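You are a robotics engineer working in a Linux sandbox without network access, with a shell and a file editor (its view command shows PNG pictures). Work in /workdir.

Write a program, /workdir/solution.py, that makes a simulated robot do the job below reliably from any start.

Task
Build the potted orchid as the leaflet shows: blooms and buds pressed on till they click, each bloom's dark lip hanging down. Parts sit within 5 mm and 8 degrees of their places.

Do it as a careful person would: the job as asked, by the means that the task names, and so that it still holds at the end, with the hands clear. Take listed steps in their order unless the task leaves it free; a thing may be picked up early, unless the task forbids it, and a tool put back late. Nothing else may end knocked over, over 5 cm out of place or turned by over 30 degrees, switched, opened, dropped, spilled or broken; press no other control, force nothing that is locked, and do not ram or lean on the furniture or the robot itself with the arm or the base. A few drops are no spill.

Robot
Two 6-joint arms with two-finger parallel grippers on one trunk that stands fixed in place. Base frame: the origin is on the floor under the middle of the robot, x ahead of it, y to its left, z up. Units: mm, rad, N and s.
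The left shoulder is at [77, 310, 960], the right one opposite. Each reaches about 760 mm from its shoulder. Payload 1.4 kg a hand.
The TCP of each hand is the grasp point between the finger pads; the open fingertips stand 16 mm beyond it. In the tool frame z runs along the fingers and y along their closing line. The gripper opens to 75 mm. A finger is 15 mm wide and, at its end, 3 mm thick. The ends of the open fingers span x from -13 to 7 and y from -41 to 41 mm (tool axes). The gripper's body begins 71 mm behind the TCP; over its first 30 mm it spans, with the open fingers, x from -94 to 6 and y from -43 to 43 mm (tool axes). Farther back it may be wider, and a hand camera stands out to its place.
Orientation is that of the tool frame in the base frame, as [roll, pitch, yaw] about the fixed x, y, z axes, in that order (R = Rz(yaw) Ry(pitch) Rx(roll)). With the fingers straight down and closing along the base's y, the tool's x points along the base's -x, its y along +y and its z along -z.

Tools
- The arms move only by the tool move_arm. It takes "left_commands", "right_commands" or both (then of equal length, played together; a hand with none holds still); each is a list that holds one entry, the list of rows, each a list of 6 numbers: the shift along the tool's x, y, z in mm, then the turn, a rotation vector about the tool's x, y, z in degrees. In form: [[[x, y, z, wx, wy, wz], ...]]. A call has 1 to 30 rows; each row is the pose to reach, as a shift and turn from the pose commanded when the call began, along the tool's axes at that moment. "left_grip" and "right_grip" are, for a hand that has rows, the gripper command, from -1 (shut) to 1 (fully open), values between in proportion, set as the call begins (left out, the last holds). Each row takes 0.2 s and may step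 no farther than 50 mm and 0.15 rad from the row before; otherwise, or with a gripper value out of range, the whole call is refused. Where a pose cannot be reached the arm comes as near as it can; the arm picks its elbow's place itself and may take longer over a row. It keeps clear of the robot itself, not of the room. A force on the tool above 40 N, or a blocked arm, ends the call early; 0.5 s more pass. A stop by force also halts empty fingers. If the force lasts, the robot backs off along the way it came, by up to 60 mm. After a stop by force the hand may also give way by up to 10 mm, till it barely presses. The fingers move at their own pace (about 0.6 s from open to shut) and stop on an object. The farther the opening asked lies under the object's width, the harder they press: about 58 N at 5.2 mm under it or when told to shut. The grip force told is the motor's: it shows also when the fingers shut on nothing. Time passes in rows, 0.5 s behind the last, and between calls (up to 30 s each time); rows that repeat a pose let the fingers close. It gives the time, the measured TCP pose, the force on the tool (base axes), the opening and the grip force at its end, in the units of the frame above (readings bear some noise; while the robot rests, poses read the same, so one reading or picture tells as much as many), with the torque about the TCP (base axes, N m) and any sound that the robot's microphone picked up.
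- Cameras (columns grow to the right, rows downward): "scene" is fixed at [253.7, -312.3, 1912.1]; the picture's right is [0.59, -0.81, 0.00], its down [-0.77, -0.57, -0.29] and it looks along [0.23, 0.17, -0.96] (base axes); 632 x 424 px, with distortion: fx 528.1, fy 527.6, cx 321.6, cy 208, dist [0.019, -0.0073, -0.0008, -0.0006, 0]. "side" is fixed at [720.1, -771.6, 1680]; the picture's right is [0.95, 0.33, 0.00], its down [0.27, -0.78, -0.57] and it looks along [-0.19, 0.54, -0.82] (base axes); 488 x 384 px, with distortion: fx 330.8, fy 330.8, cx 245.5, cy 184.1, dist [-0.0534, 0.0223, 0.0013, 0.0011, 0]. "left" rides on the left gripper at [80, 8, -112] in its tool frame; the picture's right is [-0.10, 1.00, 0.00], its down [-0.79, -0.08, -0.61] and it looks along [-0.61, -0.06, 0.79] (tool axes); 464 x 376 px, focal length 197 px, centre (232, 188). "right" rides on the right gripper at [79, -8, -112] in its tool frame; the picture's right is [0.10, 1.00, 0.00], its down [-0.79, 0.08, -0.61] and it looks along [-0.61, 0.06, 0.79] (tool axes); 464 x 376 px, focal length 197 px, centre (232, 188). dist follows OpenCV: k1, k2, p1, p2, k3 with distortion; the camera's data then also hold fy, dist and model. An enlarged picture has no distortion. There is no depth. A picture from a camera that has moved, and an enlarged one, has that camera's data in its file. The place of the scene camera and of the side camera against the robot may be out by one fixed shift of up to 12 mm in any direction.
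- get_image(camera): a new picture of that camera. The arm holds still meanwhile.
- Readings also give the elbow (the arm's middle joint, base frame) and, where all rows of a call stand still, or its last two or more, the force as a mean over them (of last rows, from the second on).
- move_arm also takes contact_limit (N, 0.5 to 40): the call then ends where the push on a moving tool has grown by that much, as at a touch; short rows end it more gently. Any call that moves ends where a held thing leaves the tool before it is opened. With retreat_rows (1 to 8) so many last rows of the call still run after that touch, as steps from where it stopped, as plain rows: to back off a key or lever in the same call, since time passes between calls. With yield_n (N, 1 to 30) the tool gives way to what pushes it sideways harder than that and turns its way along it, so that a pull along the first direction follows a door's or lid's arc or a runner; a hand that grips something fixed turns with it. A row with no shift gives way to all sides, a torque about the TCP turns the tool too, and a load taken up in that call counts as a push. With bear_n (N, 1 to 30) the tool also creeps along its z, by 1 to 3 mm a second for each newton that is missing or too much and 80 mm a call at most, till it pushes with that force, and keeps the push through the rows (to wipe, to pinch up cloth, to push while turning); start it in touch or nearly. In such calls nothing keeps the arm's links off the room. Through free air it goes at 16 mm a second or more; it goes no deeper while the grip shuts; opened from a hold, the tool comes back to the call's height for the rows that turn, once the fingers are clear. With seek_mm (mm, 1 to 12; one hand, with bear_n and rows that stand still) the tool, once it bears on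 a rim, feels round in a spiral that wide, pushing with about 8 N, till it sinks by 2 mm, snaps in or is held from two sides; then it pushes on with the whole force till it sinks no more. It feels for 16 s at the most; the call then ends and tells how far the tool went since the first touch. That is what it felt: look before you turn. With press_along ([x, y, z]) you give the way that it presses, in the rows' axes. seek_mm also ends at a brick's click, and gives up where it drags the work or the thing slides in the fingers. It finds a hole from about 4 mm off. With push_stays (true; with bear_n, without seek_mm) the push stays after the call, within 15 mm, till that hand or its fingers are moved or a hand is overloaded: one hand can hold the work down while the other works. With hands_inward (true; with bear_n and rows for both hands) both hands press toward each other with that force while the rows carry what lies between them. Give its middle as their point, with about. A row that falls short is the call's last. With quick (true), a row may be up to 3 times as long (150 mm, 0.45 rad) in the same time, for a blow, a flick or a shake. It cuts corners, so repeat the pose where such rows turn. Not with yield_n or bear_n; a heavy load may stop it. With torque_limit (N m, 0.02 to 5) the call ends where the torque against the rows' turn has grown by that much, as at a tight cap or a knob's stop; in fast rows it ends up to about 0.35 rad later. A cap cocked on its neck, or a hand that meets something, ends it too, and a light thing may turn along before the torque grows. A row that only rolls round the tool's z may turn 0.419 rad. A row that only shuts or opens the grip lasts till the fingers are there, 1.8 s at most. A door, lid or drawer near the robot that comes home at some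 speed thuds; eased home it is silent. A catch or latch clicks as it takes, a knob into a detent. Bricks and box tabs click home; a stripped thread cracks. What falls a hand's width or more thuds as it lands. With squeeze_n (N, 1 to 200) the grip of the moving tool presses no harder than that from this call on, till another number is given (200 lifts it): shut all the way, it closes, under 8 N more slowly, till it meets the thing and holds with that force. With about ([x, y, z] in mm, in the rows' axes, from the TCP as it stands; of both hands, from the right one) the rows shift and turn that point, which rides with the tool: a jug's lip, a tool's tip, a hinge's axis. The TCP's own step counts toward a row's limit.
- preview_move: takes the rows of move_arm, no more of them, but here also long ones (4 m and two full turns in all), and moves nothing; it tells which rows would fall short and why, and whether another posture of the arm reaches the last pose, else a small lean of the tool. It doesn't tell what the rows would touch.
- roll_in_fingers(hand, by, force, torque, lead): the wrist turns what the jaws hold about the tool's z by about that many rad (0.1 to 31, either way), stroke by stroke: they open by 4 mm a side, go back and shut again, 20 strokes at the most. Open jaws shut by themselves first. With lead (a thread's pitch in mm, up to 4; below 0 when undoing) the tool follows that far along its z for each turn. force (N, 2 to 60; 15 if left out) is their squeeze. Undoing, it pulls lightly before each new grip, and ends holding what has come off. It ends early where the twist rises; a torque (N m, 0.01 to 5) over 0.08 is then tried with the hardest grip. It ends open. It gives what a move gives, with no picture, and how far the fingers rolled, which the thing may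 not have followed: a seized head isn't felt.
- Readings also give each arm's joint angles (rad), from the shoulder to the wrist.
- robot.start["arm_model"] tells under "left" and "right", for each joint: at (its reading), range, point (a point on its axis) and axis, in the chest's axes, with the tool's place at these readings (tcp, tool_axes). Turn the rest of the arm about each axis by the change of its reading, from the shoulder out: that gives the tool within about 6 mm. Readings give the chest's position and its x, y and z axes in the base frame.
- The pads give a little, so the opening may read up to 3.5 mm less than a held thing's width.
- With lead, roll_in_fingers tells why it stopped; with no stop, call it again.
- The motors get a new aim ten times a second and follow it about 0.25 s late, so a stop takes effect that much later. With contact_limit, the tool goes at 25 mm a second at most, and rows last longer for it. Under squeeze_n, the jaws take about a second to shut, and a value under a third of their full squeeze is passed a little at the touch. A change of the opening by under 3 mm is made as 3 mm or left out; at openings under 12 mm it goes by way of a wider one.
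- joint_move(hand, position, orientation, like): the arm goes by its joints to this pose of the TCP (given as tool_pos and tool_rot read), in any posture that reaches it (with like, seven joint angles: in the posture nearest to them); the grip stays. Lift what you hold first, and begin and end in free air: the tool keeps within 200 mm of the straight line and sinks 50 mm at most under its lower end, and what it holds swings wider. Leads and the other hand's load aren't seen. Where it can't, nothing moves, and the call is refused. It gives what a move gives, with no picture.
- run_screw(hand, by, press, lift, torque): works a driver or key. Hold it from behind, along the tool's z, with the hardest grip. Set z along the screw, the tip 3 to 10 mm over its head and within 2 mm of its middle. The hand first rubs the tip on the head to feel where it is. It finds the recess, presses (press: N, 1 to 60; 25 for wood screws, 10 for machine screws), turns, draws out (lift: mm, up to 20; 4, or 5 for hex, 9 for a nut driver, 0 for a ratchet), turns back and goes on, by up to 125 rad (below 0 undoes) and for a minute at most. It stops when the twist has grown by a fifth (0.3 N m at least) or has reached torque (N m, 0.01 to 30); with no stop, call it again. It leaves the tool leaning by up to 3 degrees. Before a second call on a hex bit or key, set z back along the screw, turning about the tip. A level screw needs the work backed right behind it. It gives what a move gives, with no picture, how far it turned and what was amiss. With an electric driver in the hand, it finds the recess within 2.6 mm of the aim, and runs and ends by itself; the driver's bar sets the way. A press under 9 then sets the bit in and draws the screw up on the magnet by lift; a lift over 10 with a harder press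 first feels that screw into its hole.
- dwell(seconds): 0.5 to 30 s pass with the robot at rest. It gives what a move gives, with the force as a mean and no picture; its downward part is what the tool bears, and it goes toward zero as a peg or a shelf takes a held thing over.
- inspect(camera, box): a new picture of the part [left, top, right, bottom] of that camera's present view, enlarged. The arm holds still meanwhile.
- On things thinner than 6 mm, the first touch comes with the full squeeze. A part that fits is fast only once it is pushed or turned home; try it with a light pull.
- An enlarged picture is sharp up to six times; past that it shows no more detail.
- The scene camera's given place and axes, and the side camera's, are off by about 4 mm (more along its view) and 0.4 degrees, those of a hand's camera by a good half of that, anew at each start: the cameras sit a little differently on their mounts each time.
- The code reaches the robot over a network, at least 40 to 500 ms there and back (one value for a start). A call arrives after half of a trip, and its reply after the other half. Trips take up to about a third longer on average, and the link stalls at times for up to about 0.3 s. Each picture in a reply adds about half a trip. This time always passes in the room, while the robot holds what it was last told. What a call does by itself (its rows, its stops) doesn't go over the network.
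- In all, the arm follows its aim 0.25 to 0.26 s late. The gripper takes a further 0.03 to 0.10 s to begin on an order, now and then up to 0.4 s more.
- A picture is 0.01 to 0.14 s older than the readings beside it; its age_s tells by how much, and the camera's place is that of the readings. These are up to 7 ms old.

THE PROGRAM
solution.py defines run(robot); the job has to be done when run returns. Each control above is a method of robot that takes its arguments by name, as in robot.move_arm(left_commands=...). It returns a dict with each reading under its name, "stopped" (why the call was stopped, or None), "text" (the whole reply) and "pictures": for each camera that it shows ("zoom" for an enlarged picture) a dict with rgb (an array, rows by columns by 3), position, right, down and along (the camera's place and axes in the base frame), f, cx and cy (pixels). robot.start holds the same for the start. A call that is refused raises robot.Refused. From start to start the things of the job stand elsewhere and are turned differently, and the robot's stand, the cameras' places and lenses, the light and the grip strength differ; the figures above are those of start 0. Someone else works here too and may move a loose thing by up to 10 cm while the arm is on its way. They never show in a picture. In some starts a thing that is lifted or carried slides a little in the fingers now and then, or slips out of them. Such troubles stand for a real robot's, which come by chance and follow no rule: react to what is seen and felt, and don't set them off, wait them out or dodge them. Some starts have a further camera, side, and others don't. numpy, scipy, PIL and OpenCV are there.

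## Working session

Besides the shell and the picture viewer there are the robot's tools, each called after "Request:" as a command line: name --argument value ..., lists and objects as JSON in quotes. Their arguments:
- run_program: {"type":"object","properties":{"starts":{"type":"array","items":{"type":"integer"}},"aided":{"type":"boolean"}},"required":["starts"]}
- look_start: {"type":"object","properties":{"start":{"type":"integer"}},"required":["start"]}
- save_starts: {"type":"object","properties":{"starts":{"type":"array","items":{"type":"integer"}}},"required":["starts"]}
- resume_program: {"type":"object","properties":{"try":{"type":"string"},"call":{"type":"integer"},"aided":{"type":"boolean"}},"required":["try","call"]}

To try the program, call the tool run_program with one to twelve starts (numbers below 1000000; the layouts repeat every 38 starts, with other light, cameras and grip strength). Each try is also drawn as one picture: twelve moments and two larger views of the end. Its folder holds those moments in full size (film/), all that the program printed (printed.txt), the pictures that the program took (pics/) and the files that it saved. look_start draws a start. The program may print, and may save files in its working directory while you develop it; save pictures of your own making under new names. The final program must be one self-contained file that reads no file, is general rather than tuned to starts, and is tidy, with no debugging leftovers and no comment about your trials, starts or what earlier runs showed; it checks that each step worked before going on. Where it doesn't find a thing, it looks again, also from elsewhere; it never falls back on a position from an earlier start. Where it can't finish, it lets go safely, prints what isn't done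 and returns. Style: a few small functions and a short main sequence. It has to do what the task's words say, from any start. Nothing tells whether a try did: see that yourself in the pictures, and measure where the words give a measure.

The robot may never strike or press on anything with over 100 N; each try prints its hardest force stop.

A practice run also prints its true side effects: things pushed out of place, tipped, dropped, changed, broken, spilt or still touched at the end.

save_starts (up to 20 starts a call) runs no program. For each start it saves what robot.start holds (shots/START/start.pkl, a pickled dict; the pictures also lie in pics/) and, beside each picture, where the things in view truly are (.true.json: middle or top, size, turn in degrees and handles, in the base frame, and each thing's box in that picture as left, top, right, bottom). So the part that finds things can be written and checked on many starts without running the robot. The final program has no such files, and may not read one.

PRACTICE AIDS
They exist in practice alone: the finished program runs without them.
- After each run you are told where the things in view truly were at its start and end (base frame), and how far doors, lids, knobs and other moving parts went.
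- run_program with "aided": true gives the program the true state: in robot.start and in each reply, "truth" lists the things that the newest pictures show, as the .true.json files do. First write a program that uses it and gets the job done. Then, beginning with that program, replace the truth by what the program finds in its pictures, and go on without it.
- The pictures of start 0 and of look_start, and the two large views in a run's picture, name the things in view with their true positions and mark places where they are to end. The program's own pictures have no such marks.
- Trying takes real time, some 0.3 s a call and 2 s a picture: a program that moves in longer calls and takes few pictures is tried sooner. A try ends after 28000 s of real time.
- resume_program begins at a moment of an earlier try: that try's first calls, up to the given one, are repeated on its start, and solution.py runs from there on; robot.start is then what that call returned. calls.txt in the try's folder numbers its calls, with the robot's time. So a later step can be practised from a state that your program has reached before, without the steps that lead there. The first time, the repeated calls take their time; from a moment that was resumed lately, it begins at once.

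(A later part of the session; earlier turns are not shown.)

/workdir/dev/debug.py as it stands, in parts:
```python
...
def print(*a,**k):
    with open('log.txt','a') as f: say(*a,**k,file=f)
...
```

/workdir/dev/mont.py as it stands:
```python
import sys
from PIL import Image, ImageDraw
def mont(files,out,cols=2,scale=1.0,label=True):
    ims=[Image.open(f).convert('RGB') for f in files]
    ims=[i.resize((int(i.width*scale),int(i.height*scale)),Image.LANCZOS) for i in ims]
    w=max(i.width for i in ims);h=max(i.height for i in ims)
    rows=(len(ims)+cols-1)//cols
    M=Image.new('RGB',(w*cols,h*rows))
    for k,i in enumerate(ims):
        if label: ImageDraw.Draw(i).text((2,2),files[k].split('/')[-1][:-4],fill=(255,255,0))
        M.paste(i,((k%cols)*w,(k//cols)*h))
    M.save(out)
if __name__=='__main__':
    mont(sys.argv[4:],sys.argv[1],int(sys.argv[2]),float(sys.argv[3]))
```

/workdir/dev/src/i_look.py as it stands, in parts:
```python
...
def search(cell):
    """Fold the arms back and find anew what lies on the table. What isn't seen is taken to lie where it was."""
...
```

```bash
cd /workdir/runs/045_start58; python /workdir/dev/mont.py /tmp/m.png 3 0.7 f1073.jpg f1098.jpg f1120.jpg f1107.jpg f1129.jpg f1130.jpg f0137.jpg f0139.jpg f0142.jpg
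```

```text
(no output)
```

View /tmp/m.png

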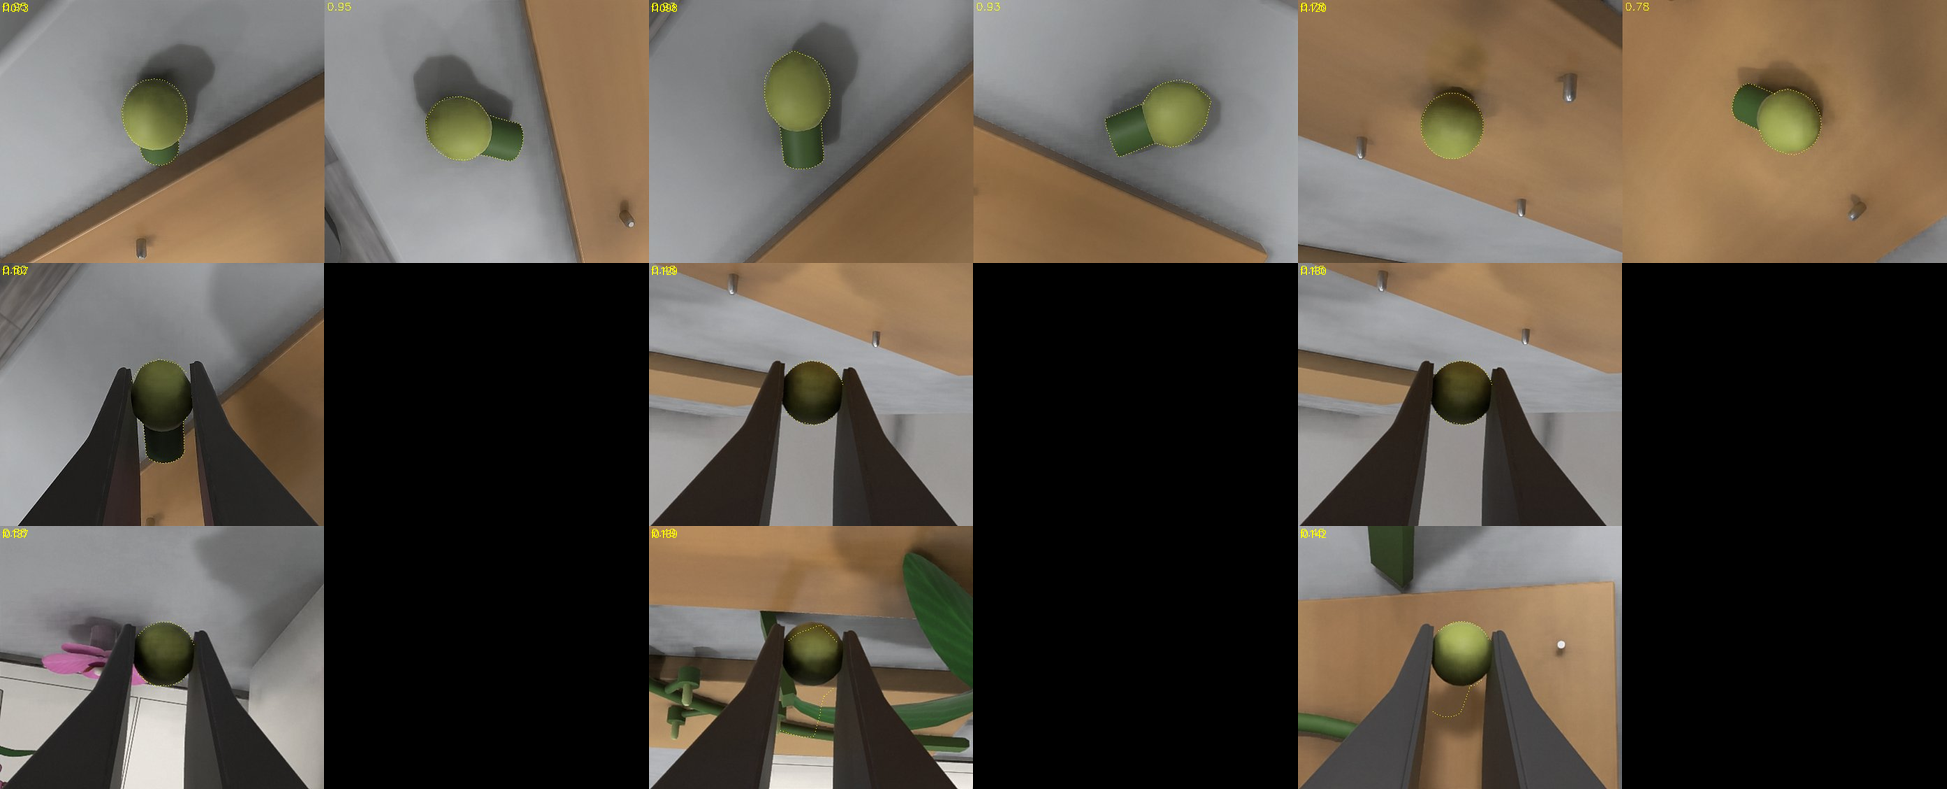

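View /workdir/runs/045_start58/film.png

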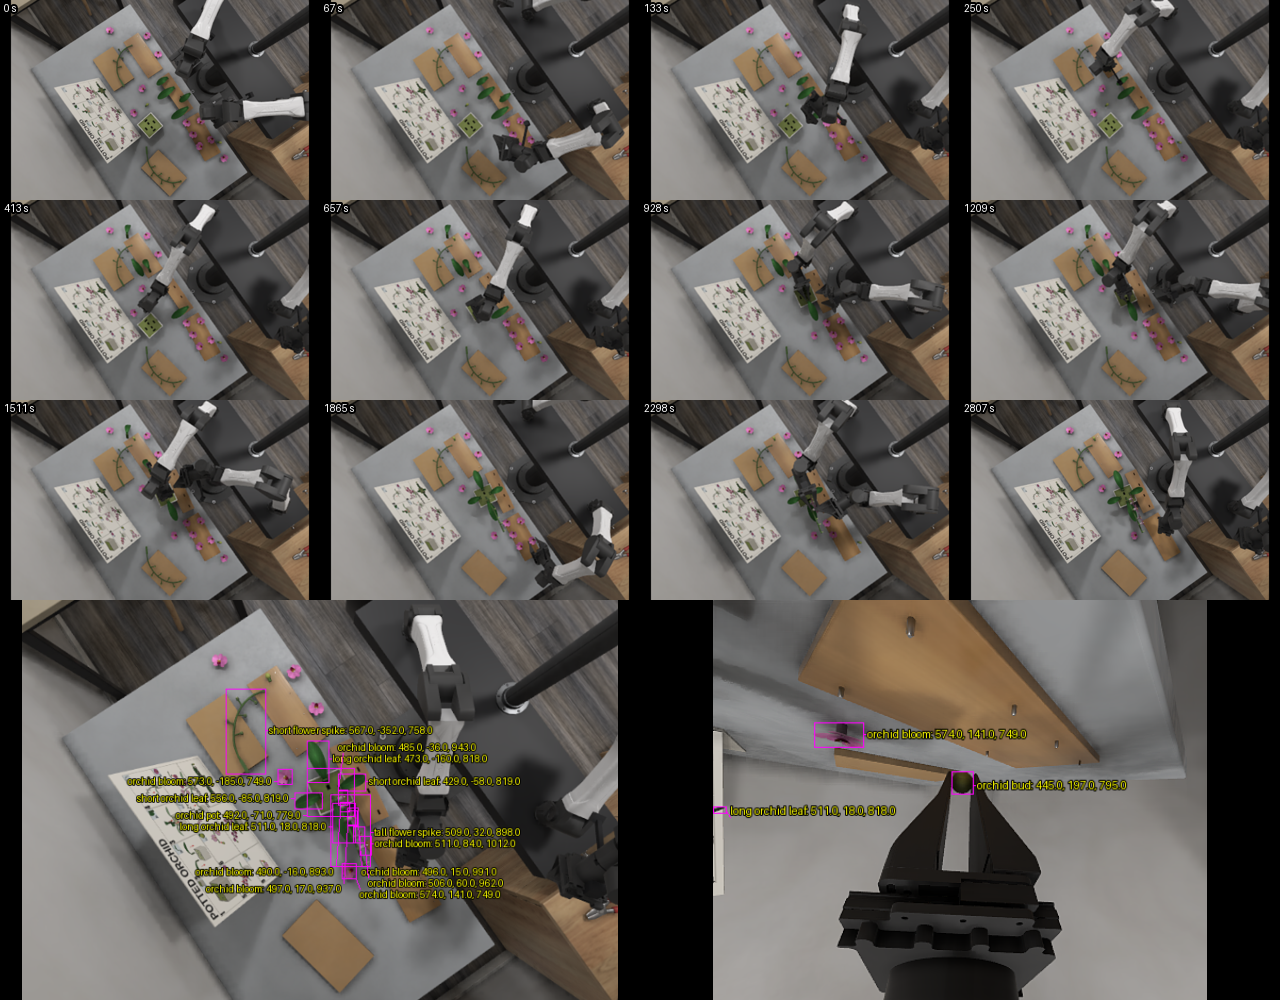

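```bash
cd /workdir; sed -n 215,283p runs/045_start58/log.txt | grep -v "locate True" | cut -c1-150; echo ....; sed -n 283,366p runs/045_start58/log.txt | grep -v "locate True" | cut -c1-150
```

```text
  [351|921]    offset 1.2 18.7 5.3deg [ 0.9 -0.8 18.7  3.3 -4.   1.2]
  [353|929] wiggle right (12.0,) miss [-0.8  2.7 -6.1] 0.2deg F [-0.5, 0.4, -1.5]
  [355|929]    offset 0.6 9.1 4.2deg [ 0.1 -0.6  9.1 -2.4  3.4 -0. ]
  [357|937] wiggle right (2.0,) miss [ 1.9 -3.5 22.3] 1.4deg F [-2.8, -3.8, -0.8]
  [359|937]    offset 0.9 20.1 6.0deg [ 0.5 -0.8 20.1  2.5 -5.4  0.8]
  [361|945] wiggle right (12,) miss [ -2.5   2.3 -10.2] 1.0deg F [2.3, 0.6, -1.5]
  [363|945]    offset 2.8 6.3 3.9deg [ 0.2  2.8  6.3 -3.3  1.4  1.5]
  [365|953] wiggle right (2.0,) miss [ 1.6 -0.8 14.4] 2.1deg F [-0.2, -1.1, 0.4]
  [367|953]    offset 1.6 12.4 2.0deg [ 0.7  1.5 12.4  1.1 -1.  -1.3]
  [369|961] wiggle right (5.0,) miss [ 1.2 -0.1 13. ] 3.0deg F [-1.1, 0.1, -1.2]
  [371|961]    offset 2.1 11.1 3.5deg [ 1.4  1.6 11.1  3.5 -0.4 -0.1]
  [373|968] wiggle right (2.0,) miss [ 0.6 -0.6 15.2] 3.0deg F [-1.1, -0.7, 0.1]
  [375|968]    offset 1.9 12.2 3.2deg [ 1.4  1.3 12.2  3.  -0.7 -0.8]
  [377|976] wiggle right (5.0,) miss [ 1.4 -0.5 13.4] 3.9deg F [3.2, 0.1, -2.9]
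  [379|976]    offset 1.9 11.7 3.6deg [ 1.3  1.4 11.7  3.6 -0.1 -0.4]
  [381|984] wiggle right (8.0,) miss [ 0.8 -1.9 14.9] 3.0deg F [3.1, 0.5, -2.0]
  [383|984]    offset 1.3 13.3 2.7deg [ 0.9  1.  13.3  2.4 -1.  -0.7]
  [385|993] wiggle right (11.0,) miss [ 2.1  0.4 13.2] 4.0deg F [-1.8, -1.3, 0.4]
  [387|993]    offset 1.5 12.1 4.5deg [ 1.5  0.3 12.1  4.5 -0.9  0.2]
  [389|1001] wiggle right (2.0,) miss [ 0.8 -1.5 14.5] 3.3deg F [-1.5, -1.0, -1.1]
  [391|1001]    offset 1.2 13.6 2.8deg [ 1.   0.7 13.6  2.7 -0.6 -0.3]
  [393|1009] wiggle right (5.0,) miss [ 1.3 -0.7 14.1] 2.9deg F [1.4, 0.0, -2.6]
  [395|1009]    offset 1.2 13.6 3.2deg [ 1.2  0.3 13.6  2.9 -1.1 -0.5]
  [397|1017] wiggle right (8.0,) miss [ 1.2 -0.3 13.3] 3.5deg F [-0.5, -0.6, -0.5]
  [399|1017]    offset 1.5 12.9 3.1deg [ 1.5 -0.3 12.9  2.9 -0.9 -0.3]
  [401|1025] wiggle right (2.0,) miss [ 1.1 -0.6 13.6] 3.1deg F [2.1, 0.3, -1.6]
  [403|1025]    offset 1.1 12.9 3.0deg [ 1.1  0.1 12.9  2.9 -0.7  0.2]
  [405|1033] wiggle right (5.0,) miss [ 1.2 -1.1 14.3] 2.4deg F [1.0, -0.2, -0.9]
  [407|1033]    offset 1.2 13.7 2.5deg [ 1.2 -0.4 13.7  2.4 -0.8  0. ]
  [409|1041] wiggle right (8.0,) miss [ 1.4 -0.4 13.8] 2.9deg F [-0.7, 0.0, -1.2]
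  [411|1041]    offset 1.4 13.4 3.0deg [ 1.3 -0.5 13.4  2.8 -0.8  0.1]
  [413|1049] wiggle right (11.0,) miss [ 0.9 -0.4 14.2] 2.3deg F [0.4, -1.3, -0.9]
  [415|1049]    offset 1.5 14.0 2.4deg [ 1.  -1.1 14.   2.3 -0.6 -0.4]
  [417|1057] wiggle right (12,) miss [ 1.5 -0.7 13.9] 3.8deg F [1.8, -0.7, -1.5]
  [419|1057]    offset 1.4 13.3 3.7deg [ 1.1 -0.8 13.3  3.6 -0.9  0.3]
  [421|1065] wiggle right (2.0,) miss [ 1.5 -0.8 14.2] 3.1deg F [0.0, -0.2, -1.6]
  [423|1065]    offset 1.0 14.4 2.6deg [ 0.8 -0.6 14.4  2.4 -0.5  0.9]
  [425|1073] wiggle right (5.0,) miss [ 0.3 -0.9 14.6] 2.0deg F [-3.4, -1.4, 0.7]
  [427|1073]    offset 1.0 15.4 2.0deg [ 0.7 -0.8 15.4  1.5 -1.2 -0.6]
  [429|1081] wiggle right (8.0,) miss [ 2.1 -0.1 12.5] 3.6deg F [-0.3, -0.6, 0.2]
  [431|1081]    offset 1.2 13.1 4.3deg [ 1.2  0.1 13.1  4.2 -0.2  1.1]
  [433|1089] wiggle right (2.0,) miss [ 0.7 -1.2 15.6] 2.5deg F [2.3, -0.2, -1.7]
  [435|1089]    offset 1.1 15.3 1.9deg [ 0.9 -0.6 15.3  1.9 -0.   0. ]
  [437|1097] wiggle right (5.0,) miss [ 1.5 -1.1 15.3] 2.8deg F [-3.1, -1.5, 0.4]
  [439|1097]    offset 0.9 16.9 3.3deg [ 0.5 -0.7 16.9  2.5 -2.1  0.3]
  [440|1102] TROUBLE the long leaf doesn't go in
build_step: the long leaf doesn't go in
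....
build_step: the long leaf doesn't go in
[440|1102] free_hands
 [441|1108] check_hold right
  [442|1108] locate False long leaf 0.00 [ 0.  0.  0. -0.  0. -0.]
  [442|1108] locate False long leaf 0.00 [ 0.  0.  0. -0.  0. -0.]
  [442|1108] locate False long leaf 0.00 [ 0. -0.  0.  0. -0. -0.]
  [442|1108] locate False long leaf 0.00 [ 0.  0.  0. -0.  0. -0.]
  [442|1108] locate False long leaf 0.00 [-0.  0. -0. -0.  0.  0.]
 [442|1108] find_spare_place right
  [442|1108] -> T[ 532. -484.  761.] cpu 9.5
 [442|1108] lay_down right T[ 532. -484.  761.]
  [443|1126] check_hold right
  [446|1132] enter right  miss [3.8 1.8 0.9] 0.8deg F [0.9, 1.6, 4.3]
  [446|1132] release right
[449|1142] search
[458|1142] build_step #0 long leaf
 [458|1142] examine right long leaf@[ 579 -530  749] T[ 543. -485.  776.]
 [462|1164] grasp right long leaf@[ 582 -536  754] 663
  [467|1176] approach right  miss [-0.5  0.6 -1.4] 0.2deg F [-6.4, 2.4, 3.0]
  [468|1178] enter right  miss [-0.4 -1.  -1.3] 0.2deg F [-7.9, 3.2, 3.5]
  [470|1181] shut right 35 N width 13.2
  [470|1181] take right long leaf tcp in thing [-5.3 -0.4 34.1] z [ 0.91  0.   -0.41] y [-0.  1.  0.] tilt 49
 [470|1181] lift right
 [471|1184] check_hold right
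 [473|1191] put_in right #0 long leaf
  [473|1191] watch left 0.6 False
   [474|1198] -> True cpu 0.4
  [476|1198]    offset 2.9 44.2 4.6deg [ 2.5 -1.5 44.2 -2.4 -3.8 -0.9]
  [477|1202] approach right  miss [-0.6 -0.6  0.2] 0.2deg F [0.7, -1.7, 3.6]
  [479|1202]    offset 0.1 27.3 2.2deg [-0.1  0.1 27.3  2.  -1.   0. ]
  [480|1209] wiggle right (0,) miss [0.8 0.3 1.9] 0.1deg F [1.2, -2.1, 4.5]
  [482|1209]    offset 1.0 19.9 1.4deg [ 0.6 -0.8 19.9 -1.3  0.5  0.3]
  [484|1216] wiggle right (4.0,) miss [ 0.5 -0.2 -8.6] 1.6deg F [-1.1, 0.0, -1.0]
  [486|1216]    offset 1.4 7.8 2.8deg [1.2 0.6 7.8 0.3 2.7 0.1]
  [488|1224] wiggle right (2.0,) miss [-0.7  1.1  7.5] 1.3deg F [-0.4, 0.6, -0.9]
  [490|1224]    offset 3.6 6.5 2.1deg [2.8 2.2 6.5 0.6 1.7 1. ]
  [492|1232] wiggle right (2.0,) miss [-0.7  1.1  8.9] 1.4deg F [2.9, -0.8, 0.2]
  [494|1232]    offset 4.9 6.6 1.4deg [3.5 3.4 6.6 0.8 1.  0.7]
  [496|1240] wiggle right (5.0,) miss [ 0.9 -0.6  8.4] 1.5deg F [-4.2, -1.7, 1.4]
  [498|1240]    offset 3.3 5.7 0.8deg [ 2.7  1.8  5.7 -0.   0.5  0.6]
  [500|1248] wiggle right (2.0,) miss [-0.6  1.7  8.8] 1.3deg F [-4.1, -1.1, 1.0]
  [502|1248]    offset 4.0 5.7 0.7deg [2.4 3.2 5.7 0.5 0.4 0.2]
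  [504|1255] wiggle right (5.0,) miss [-0.1  0.3  8. ] 1.5deg F [-2.6, -1.7, 0.5]
  [506|1255]    offset 4.7 5.4 1.1deg [3.5 3.1 5.4 0.1 0.8 0.7]
  [508|1263] wiggle right (8.0,) miss [-0.  -0.6  7.7] 1.8deg F [0.5, -0.2, 0.3]
  [510|1263]    offset 4.0 5.2 0.7deg [ 2.9  2.8  5.2 -0.1  0.1  0.7]
  [511|1266] release right pot@[489 -88 782]
 [513|1270] check_seat [right,left] #0 long leaf
  [515|1270]    offset 0.1 0.4 1.9deg [0.  0.1 0.4 0.5 1.8 0.3]
  [515|1270] -> [0.4,1.9] cpu 0.3
CHECKPOINT c_build_step01 call 515 t 1270 pics 204 cpu 289 real 1374
[515|1270] build_step #1 long leaf
 [515|1270] examine right long leaf@[ 524 -310  758] T[ 523. -365.  782.]
 [520|1285] grasp right long leaf@[ 522 -317  753] 952
  [525|1296] approach right  miss [-1.1  1.4 -1.3] 0.2deg F [-0.2, 2.0, 2.8]
  [526|1299] enter right  miss [-0.7  0.8 -1.5] 0.4deg F [1.0, 1.5, 2.1]
  [528|1302] shut right 35 N width 14.6
  [528|1302] take right long leaf tcp in thing [-1.5  0.7 37.7] z [-0.41  0.   -0.91] y [ 0. -1. -0.] tilt 43
 [528|1302] lift right
  [529] TXT stopped in row 9 (right hand): the held thing left the tool; the commanded pose is now the measured one
  [530|1306] TROUBLE the right arm fell short: stopped in row 9 (right hand): the held thing left the tool; the commanded pose is now the measured one
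build_step: the right arm fell short: stopped in row 9 (right hand): the held thing left the tool; the commanded pose is now the measured one
[530|1306] free_hands
 [531|1312] check_hold right
  [532|1314] TROUBLE a long leaf isn't in the hand
[532|1314] search
[543|1322] build_step #1 long leaf
 [543|1322] find_stopover long leaf@[ 544 -327  755] S[ 487. -122.  799.]
  [543|1322] -> [20.0,S[535. 108. 750.]] cpu 36.8
```

```bash
cd /workdir/runs/045_start58; python /workdir/dev/mont.py /tmp/m.png 2 1 f0351.jpg f0355.jpg f0359.jpg f0363.jpg f0395.jpg f0439.jpg f0442.jpg f0510.jpg; sed -n 175,226p log.txt | cut -c1-170
```

```text
  [298|824]    offset 6.3 40.0 21.9deg [-6.  -2.  40.   0.1 21.9 -0.4]
  [301|833] approach right  miss [ 0.5 -0.9  0.1] 0.3deg F [-5.5, -1.7, 5.3]
  [303|833] locate True pot 0.79 [-0.2 -0.1 -0.4  0.  -0.1  0.4] long leaf 0.54 [ 0.2  0.8  0.5  1.7 -0.1  0.5]
  [303|833]    offset 0.4 28.4 1.8deg [-0.1 -0.3 28.4  1.8 -0.1 -0.1]
  [304|839] wiggle right (0,) miss [2.5 0.7 3.7] 1.4deg F [-3.3, -2.3, 5.2]
  [306|839] locate True pot 0.71 [ 0.5 -0.  -0.3  0.   0.   0.6] long leaf 0.68 [ 0.5 -0.7  0.5  0.3  0.1 -0.3]
  [306|839]    offset 4.3 22.0 1.5deg [ 1.9 -3.8 22.  -1.1 -0.2 -1. ]
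  [310|845] locate True pot 0.83 [0.6 0.3 0.7 0.  0.  0.1] long leaf 0.56 [-0.2 -0.  -0.8  0.2  0.2  0.5]
  [310|845]    offset 1.7 32.5 0.9deg [ 1.4 -1.  32.5 -0.7  0.  -0.4]
  [311|849] approach right  miss [ 0.2 -0.4  0.9] 0.2deg F [-5.1, -2.4, 4.3]
  [313|849] locate True pot 0.82 [ 0.2 -0.1 -0.4 -0.  -0.   0. ] long leaf 0.62 [ 0.6 -0.3  0.1 -0.1 -0.4  0.3]
  [313|849]    offset 0.9 28.7 0.7deg [ 0.7 -0.6 28.7 -0.2 -0.7  0.1]
  [314|855] wiggle right (0,) miss [2.6 1.7 3. ] 1.2deg F [-2.4, -2.1, 5.1]
  [316|855] locate True pot 0.74 [ 0.4 -0.2 -0.4  0.  -0.   0. ] long leaf 0.64 [-0.7 -0.8  0.5 -0.3  0.8 -0.2]
  [316|855]    offset 2.9 21.7 1.8deg [ 1.8 -2.3 21.7 -1.6  0.7 -0.2]
  [320|860] locate True pot 0.79 [0.  0.4 0.5 0.  0.  0.2] long leaf 0.60 [-0.3 -0.1 -0.3 -0.2  0.1 -0.2]
  [320|860]    offset 1.7 32.5 2.1deg [ 1.7 -0.3 32.5 -1.9  0.8 -0.4]
  [322|867] approach right  miss [-0.1 -0.5 -0.4] 0.3deg F [-4.9, -1.8, 5.4]
  [324|867] locate True pot 0.74 [-0.3  0.2 -0.3 -0.  -0.  -0.7] long leaf 0.63 [ 0.6  0.1 -0.1  0.1 -0.1  0.7]
  [324|867]    offset 0.9 27.1 1.2deg [-0.9 -0.1 27.1 -0.1  0.   1.2]
  [325|873] wiggle right (0,) miss [1.4 1.1 1. ] 0.7deg F [1.9, -0.3, 2.8]
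  [327|873] locate True pot 0.73 [ 0.5  0.1 -0.4 -0.   0.   0.2] long leaf 0.65 [ 0.6 -0.7  0.3 -0.3 -0.1 -0.6]
  [327|873]    offset 0.9 19.5 1.4deg [ 0.1 -0.9 19.5 -1.  -0.3 -1. ]
  [329|881] wiggle right (4.0,) miss [1.1 1.4 0.2] 0.8deg F [1.3, -0.3, 0.5]
  [331|881] locate True pot 0.62 [ 0.3 -0.4  0.3  0.   0.   0.4] long leaf 0.68 [-0.1 -0.6 -0.3  0.1 -0.4 -0.5]
  [331|881]    offset 2.0 15.0 1.6deg [ 1.1 -1.7 15.   0.6 -0.4 -1.5]
  [333|889] wiggle right (2.0,) miss [ 0.7  0.1 14.2] 2.5deg F [-1.7, -1.9, 0.3]
  [335|889] locate True pot 0.61 [-0.1  0.4 -0.1 -0.  -0.   0. ] long leaf 0.62 [-0.3 -0.3  0.  -0.1 -0.1  0.5]
  [335|889]    offset 1.9 15.4 2.4deg [ 1.  -1.6 15.4  2.2 -0.8  0.4]
  [337|897] wiggle right (5.0,) miss [ 0.4 -0.8 14.2] 2.1deg F [-1.7, -0.7, 0.1]
  [339|897] locate True pot 0.64 [ 0.  -0.1  0.   0.   0.   0.1] long leaf 0.57 [-0.2  0.2  0.5  0.1  0.6  0.6]
  [339|897]    offset 1.5 16.2 2.0deg [ 0.9 -1.2 16.2  1.8 -0.3  0.8]
  [341|905] wiggle right (8.0,) miss [ 0.2 -1.  15.3] 1.7deg F [0.7, -2.0, 0.3]
  [343|905] locate True pot 0.67 [ 0.2  0.3 -0.  -0.  -0.  -0.3] long leaf 0.62 [ 0.1 -0.2 -0.1  0.1 -1.   0. ]
  [343|905]    offset 1.1 17.9 2.4deg [ 0.5 -1.  17.9  1.3 -1.9  0.7]
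  [345|913] wiggle right (8.0,) miss [0.6 2.2 0.2] 0.5deg F [-1.4, -0.1, -0.2]
  [347|913] locate True pot 0.71 [ 0.9 -0.1  0.5  0.   0.  -0.2] long leaf 0.60 [-0.9 -1.1 -0.3 -1.   1.4 -0.9]
  [347|913]    offset 1.1 13.1 2.2deg [ 0.7 -0.9 13.1 -1.6  1.3 -0.9]
  [349|921] wiggle right (2.0,) miss [ 1.4 -2.9 19.5] 2.2deg F [0.6, -1.9, -0.3]
  [351|921] locate True pot 0.69 [-0.1 -0.  -0.2  0.  -0.   0.4] long leaf 0.53 [ 1.7  1.3 -0.8  1.7 -2.7  1. ]
  [351|921]    offset 1.2 18.7 5.3deg [ 0.9 -0.8 18.7  3.3 -4.   1.2]
  [353|929] wiggle right (12.0,) miss [-0.8  2.7 -6.1] 0.2deg F [-0.5, 0.4, -1.5]
  [355|929] locate True pot 0.71 [ 0.2 -0.3 -0.3 -0.   0.   0.1] long leaf 0.57 [-2.  -1.4  0.5 -2.3  3.3  0.4]
  [355|929]    offset 0.6 9.1 4.2deg [ 0.1 -0.6  9.1 -2.4  3.4 -0. ]
  [357|937] wiggle right (2.0,) miss [ 1.9 -3.5 22.3] 1.4deg F [-2.8, -3.8, -0.8]
  [359|937] locate True pot 0.71 [ 0.3  0.3 -0.1  0.  -0.   0.2] long leaf 0.53 [ 2.8  1.6  0.3  2.4 -4.4  0.3]
  [359|937]    offset 0.9 20.1 6.0deg [ 0.5 -0.8 20.1  2.5 -5.4  0.8]
  [361|945] wiggle right (12,) miss [ -2.5   2.3 -10.2] 1.0deg F [2.3, 0.6, -1.5]
  [363|945] locate True pot 0.68 [ 0.3  0.2 -0.3 -0.  -0.   0.2] long leaf 0.54 [-0.3  0.2  0.8 -3.9  0.8  2.1]
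  [363|945]    offset 2.8 6.3 3.9deg [ 0.2  2.8  6.3 -3.3  1.4  1.5]
  [365|953] wiggle right (2.0,) miss [ 1.6 -0.8 14.4] 2.1deg F [-0.2, -1.1, 0.4]
  [367|953] locate True pot 0.62 [ 0.   0.3 -0.2  0.  -0.  -0. ] long leaf 0.66 [ 0.2  0.2  0.1  2.3  0.  -2.6]
```

View /tmp/m.png

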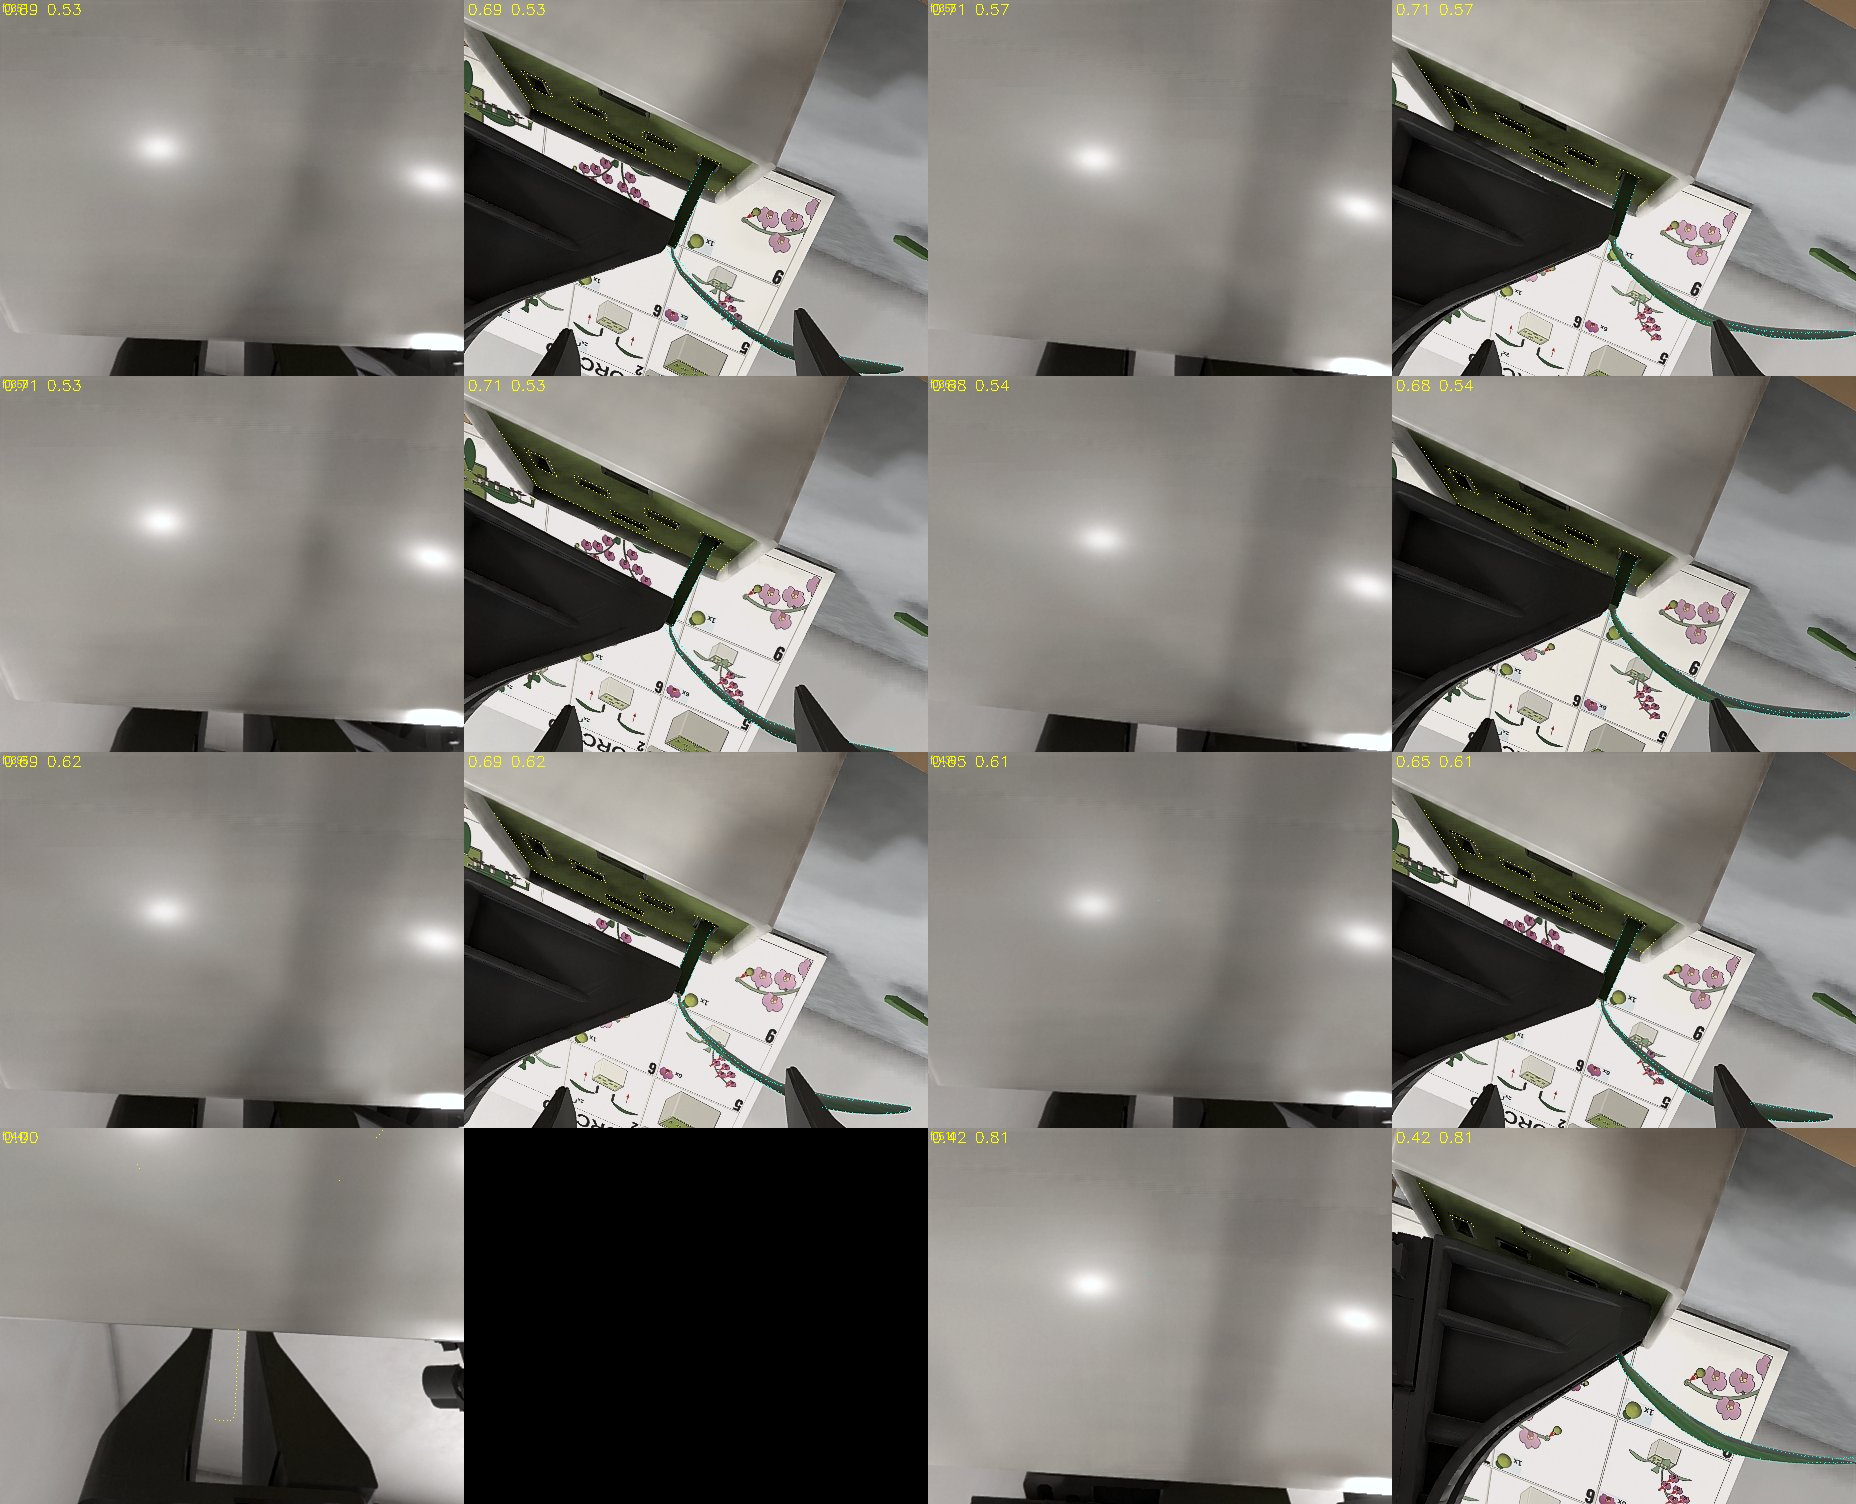

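```bash
cd /workdir; cat > dev/f32.py <<'E'
import re,glob,sys,numpy as np,collections
rows=[]
for f in sorted(sum((glob.glob(f'/workdir/runs/{p}_start*/log.txt') for p in sys.argv[1:]),[])):
    z=None;kind=None;last=None;pend=None;seq=[]
    def flush():
        if seq: print(f.split('/')[-2],kind,'tilt %d'%tilt,' '.join(seq))
        seq.clear()
    for l in open(f):
        m=re.search(r'take (\w+) (.*) tcp in thing \[(.*?)\] z \[(.*?)\]',l)
        if m:
            flush(); kind=m[2]; z=np.array(m[4].split(),float); last=None
            tilt=np.degrees(np.arccos(np.clip(-z[1 if 'spike' in kind else 2],-1,1)))
        if not kind or kind in('bloom','bud'): continue
        m=re.search(r'wiggle \w+ \((?:np.float64\()?([\d.]+)',l)
        if m: pend=float(m[1])
        m=re.search(r'offset ([\d.]+) (-?[\d.]+) ([\d.]+)deg',l)
        if m:
            a=float(m[2]); depth=35 if 'spike' in kind else 22
            if pend is not None and last is not None and depth-last>0.5:
                if not seq: seq.append('%.0f'%last)
                seq.append('%s%d>%.0f'%('D' if depth-last>5.5 else 'w',pend,a)); rows.append(('spike' in kind,depth-last>5.5,tilt,pend,last-a,last))
            last=a;pend=None
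    flush()
E
python dev/f32.py 041 042 045 | sort -k2,3 -k5n | cut -c1-230
```

```text
041_start0 long leaf tilt 8 21 w4>21
041_start6 long leaf tilt 8 18 w4>4 D2>1
045_start61 long leaf tilt 8 17 w4>3 D2>0
045_start24 long leaf tilt 18 18 w4>4 D2>0
041_start1 long leaf tilt 24 14 D2>1
041_start14 long leaf tilt 24 17 w4>9 D2>0
045_start58 long leaf tilt 24 17 w4>0
045_start59 long leaf tilt 24 13 D2>-0
041_start6 long leaf tilt 29 14 D2>1
042_start23 long leaf tilt 30 21 w4>22 w4>22 w4>22 w4>22 w4>22 w4>22 w4>22
042_start22 long leaf tilt 35 16 D2>3 D2>1
042_start23 long leaf tilt 35 17 w4>3 w4>2 D2>5 D2>0
045_start24 long leaf tilt 35 7 D2>1
042_start22 long leaf tilt 59 17 w4>7 D2>3 D2>4 D5>4 D8>3
045_start59 long leaf tilt 60 15 D2>6 D2>3 D2>9 D2>-3
041_start0 long leaf tilt 65 18 w4>3 D2>-2
041_start1 long leaf tilt 65 20 w4>3 D2>1
042_start20 long leaf tilt 65 21 w4>21 D2>2
045_start58 long leaf tilt 65 20 w4>15 D2>15 D5>16 D8>18 w8>13 D2>19 w12>9 D2>20 w12>6 D2>12 D5>11 D2>12 D5>12 D8>13 D11>12 D2>14 D5>14 D8>13 D2>13 D5>14 D8>13 D11>14 D12>13 D2>14 D5>15 D8>13 D2>15 D5>17
045_start58 long leaf tilt 65 20 w4>8 D2>6 D2>7 D5>6 D2>6 D5>5 D8>5
041_start14 long leaf tilt 66 20 w4>3 D2>0
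042_start23 long leaf tilt 66 20 w4>9 D2>1
042_start21 long leaf tilt 71 20 w4>5 D2>1
045_start61 long leaf tilt 71 21 w4>11 D2>1
042_start20 long leaf tilt 77 16 D2>12
042_start20 long leaf tilt 77 18 w4>16 D2>15 D5>14 D2>15 D5>14 D8>13 D2>13 D5>14 D8>12 D2>14 D5>15 D8>15 D11>11 D2>13 D5>12 D8>14 D11>11 D2>12 D5>13 D8>16 D11>12 D2>14 D5>16 D8>11 D2>14 D5>15 D8>16 D11>16 D12>14 D2>15 D5>16 D8>17 
045_start61 short leaf tilt 0 21 w4>22
042_start22 short leaf tilt 8 18 w4>2 D2>2
041_start14 short leaf tilt 11 17 w4>1
041_start6 short leaf tilt 11 18 w4>4 D2>1
045_start24 short leaf tilt 11 20 w4>6 D2>1
045_start58 short leaf tilt 11 17 w4>1
045_start59 short leaf tilt 11 19 w4>2 D2>0
041_start0 short leaf tilt 18 16 D2>4 D2>4 D5>3 D8>4
041_start1 short leaf tilt 18 16 D2>1
042_start23 short leaf tilt 18 19 w4>-1 w4>2 D2>-9 w4>3 D2>-7
042_start22 short leaf tilt 35 19 w4>6
045_start58 short leaf tilt 35 19 w4>5 D2>1
045_start61 short leaf tilt 47 17 w4>6 D2>2 D2>1
045_start24 short leaf tilt 48 16 w2>5 D2>4 D2>4 D5>4 D8>4
041_start6 short leaf tilt 54 18 w4>8 D2>-0
041_start0 short leaf tilt 59 16 D2>1
041_start1 short leaf tilt 59 18 w4>7
041_start14 short leaf tilt 59 19 w4>8 D2>1
041_start1 short leaf tilt 65 18 w4>2 D2>-1
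041_start14 short leaf tilt 65 19 w4>10 D2>15 D5>16 D8>16 D11>17 w8>16 D2>16 D5>17 w12>15 D2>17 w12>11 D2>17 w4>14 D2>19 w8>16 D2>24 w4>13 D2>19 w8>14 D2>17 w12>14 D2>20 w12>12 D2>17
042_start23 short leaf tilt 65 19 w4>11 D2>5 w4>9 D2>5 w4>8 D2>7 w4>8 w4>8 D2>4 w4>5
042_start22 short leaf tilt 71 18 w4>7 D2>2
045_start59 short leaf tilt 71 19 w4>8 D2>0
041_start6 short spike tilt 32 32 w4>19
045_start59 short spike tilt 54 30 w4>10 D2>7 D2>2
041_start6 short spike tilt 59 30 w4>14 D2>1
042_start22 short spike tilt 67 30 w4>16 D2>1
045_start61 short spike tilt 70 31 w4>13 D2>1
045_start24 short spike tilt 72 32 w4>22 D2>13 D2>1
041_start1 short spike tilt 74 32 w4>12 D2>1
041_start14 short spike tilt 78 30 w4>15 D2>3 D2>2
041_start0 short spike tilt 80 32 w4>22 D2>5 D2>1
045_start59 tall spike tilt 32 34 w4>11 D2>1
041_start1 tall spike tilt 57 32 w4>21 D2>4 D2>0
045_start61 tall spike tilt 72 30 w4>17 D2>-0
041_start0 tall spike tilt 79 34 w4>20 D2>-1
041_start6 tall spike tilt 79 32 w4>15 D2>4 D2>-0
042_start22 tall spike tilt 79 34 w8>28 w4>34 w8>32 w4>34 w8>26
045_start58 tall spike tilt 79 33 w4>11 D2>1
045_start61 tall spike tilt 79 32 w4>17
041_start14 tall spike tilt 80 31 w4>14 D2>0
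045_start24 tall spike tilt 80 30 w4>8 D2>2
042_start22 tall spike tilt 81 32 w4>18 D2>1
```

```bash
cd /workdir; ls; ls dev dev/src; wc dev/src/*; cat dev/build.sh; ls runs | tail -20; nproc; df -h . | tail -1
```

```text
__pycache__
dev
pics
runs
shots
solution.py
start0
dev:
004_zoom.json
004_zoom.png
006_zoom.json
006_zoom.png
009_zoom.json
009_zoom.png
012_zoom.json
012_zoom.png
016_zoom.json
016_zoom.png
an1.py
an2.py
an3.py
an4.py
an5.py
an6.py
an7.py
an8.py
an9.py
armerr.py
armerr5.pkl
bloom.pkl
build.sh
common.py
debug.py
devarm.py
drift.py
e1.py
e2.py
e3.py
e4.py
e5.py
e6.py
e7.py
ed.py
f1.py
f10.py
f11.py
f12.py
f13.py
f14.py
f15.py
f16.py
f17.py
f18.py
f19.py
f2.py
f20.py
f21.py
f22.py
f23.py
f24.py
f25.py
f26.py
f27.py
f28.py
f29.py
f3.py
f30.py
f31.py
f32.py
f4.py
f5.py
f6.py
f7.py
f8.py
f9.py
fitbloom.py
fitfinger.py
fitleaf.py
fitpot.py
fitpot2.py
fitspike.py
g1.py
g10.py
g2.py
g3.py
g4.py
g5.py
g6.py
g7.py
g8.py
g9.py
hook.py
kin0.py
lag.py
layout0.pkl
layout1.pkl
layout10.pkl
layout11.pkl
layout12.pkl
layout13.pkl
layout14.pkl
layout15.pkl
layout16.pkl
layout17.pkl
layout18.pkl
layout19.pkl
layout2.pkl
layout3.pkl
layout4.pkl
layout5.pkl
layout6.pkl
layout7.pkl
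layout8.pkl
layout9.pkl
lg.sh
mock.py
mont.py
near.py
off.py
pegs.py
replay.py
show.py
show.sh
spike_short.pkl
spike_tall.pkl
src
src040
src041
src042
src045
states.py
stats.py
t1.py
t2.py
t3.py
t4.py
t5.py
t6.py
t7.py
tmp.pkl
tr.py
tr2.py
track.py
x1.py
x10.py
x11.py
x12.py
x2.py
x20.py
x3.py
x4.py
x5.py
x6.py
x7.py
x8.py
x8b.py
x9.py

dev/src:
a_geom.py
b_models.py
c_vision.py
d_find.py
e_arm.py
f_space.py
g_cell.py
h_plan.py
i_look.py
j_hand.py
k_main.py
   149    712   5533 dev/src/a_geom.py
   184   1580  10207 dev/src/b_models.py
   316   2018  16914 dev/src/c_vision.py
   221   1548  11649 dev/src/d_find.py
   241   1546  11857 dev/src/e_arm.py
   148   1025   7706 dev/src/f_space.py
   249   1548  13271 dev/src/g_cell.py
   482   3993  28844 dev/src/h_plan.py
   226   1696  12434 dev/src/i_look.py
   485   3066  23177 dev/src/j_hand.py
    94    406   3433 dev/src/k_main.py
  2795  19138 145025 total
#!/bin/bash
cd /workdir; cat dev/src/*.py > solution.py
if [ -n "$1" ]; then cat dev/debug.py >> solution.py; for f in "$@"; do cat dev/$f.py >> solution.py; done; fi
python -m py_compile solution.py
038_start9
039_start5
040_start1
040_start10
040_start12
040_start3
041_start0
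041_start1
041_start14
041_start6
042_start20
042_start21
042_start22
042_start23
043_start21
044_start21
045_start24
045_start58
045_start59
045_start61
2
/dev/vda        252G  2.2G   79G   3% /
```

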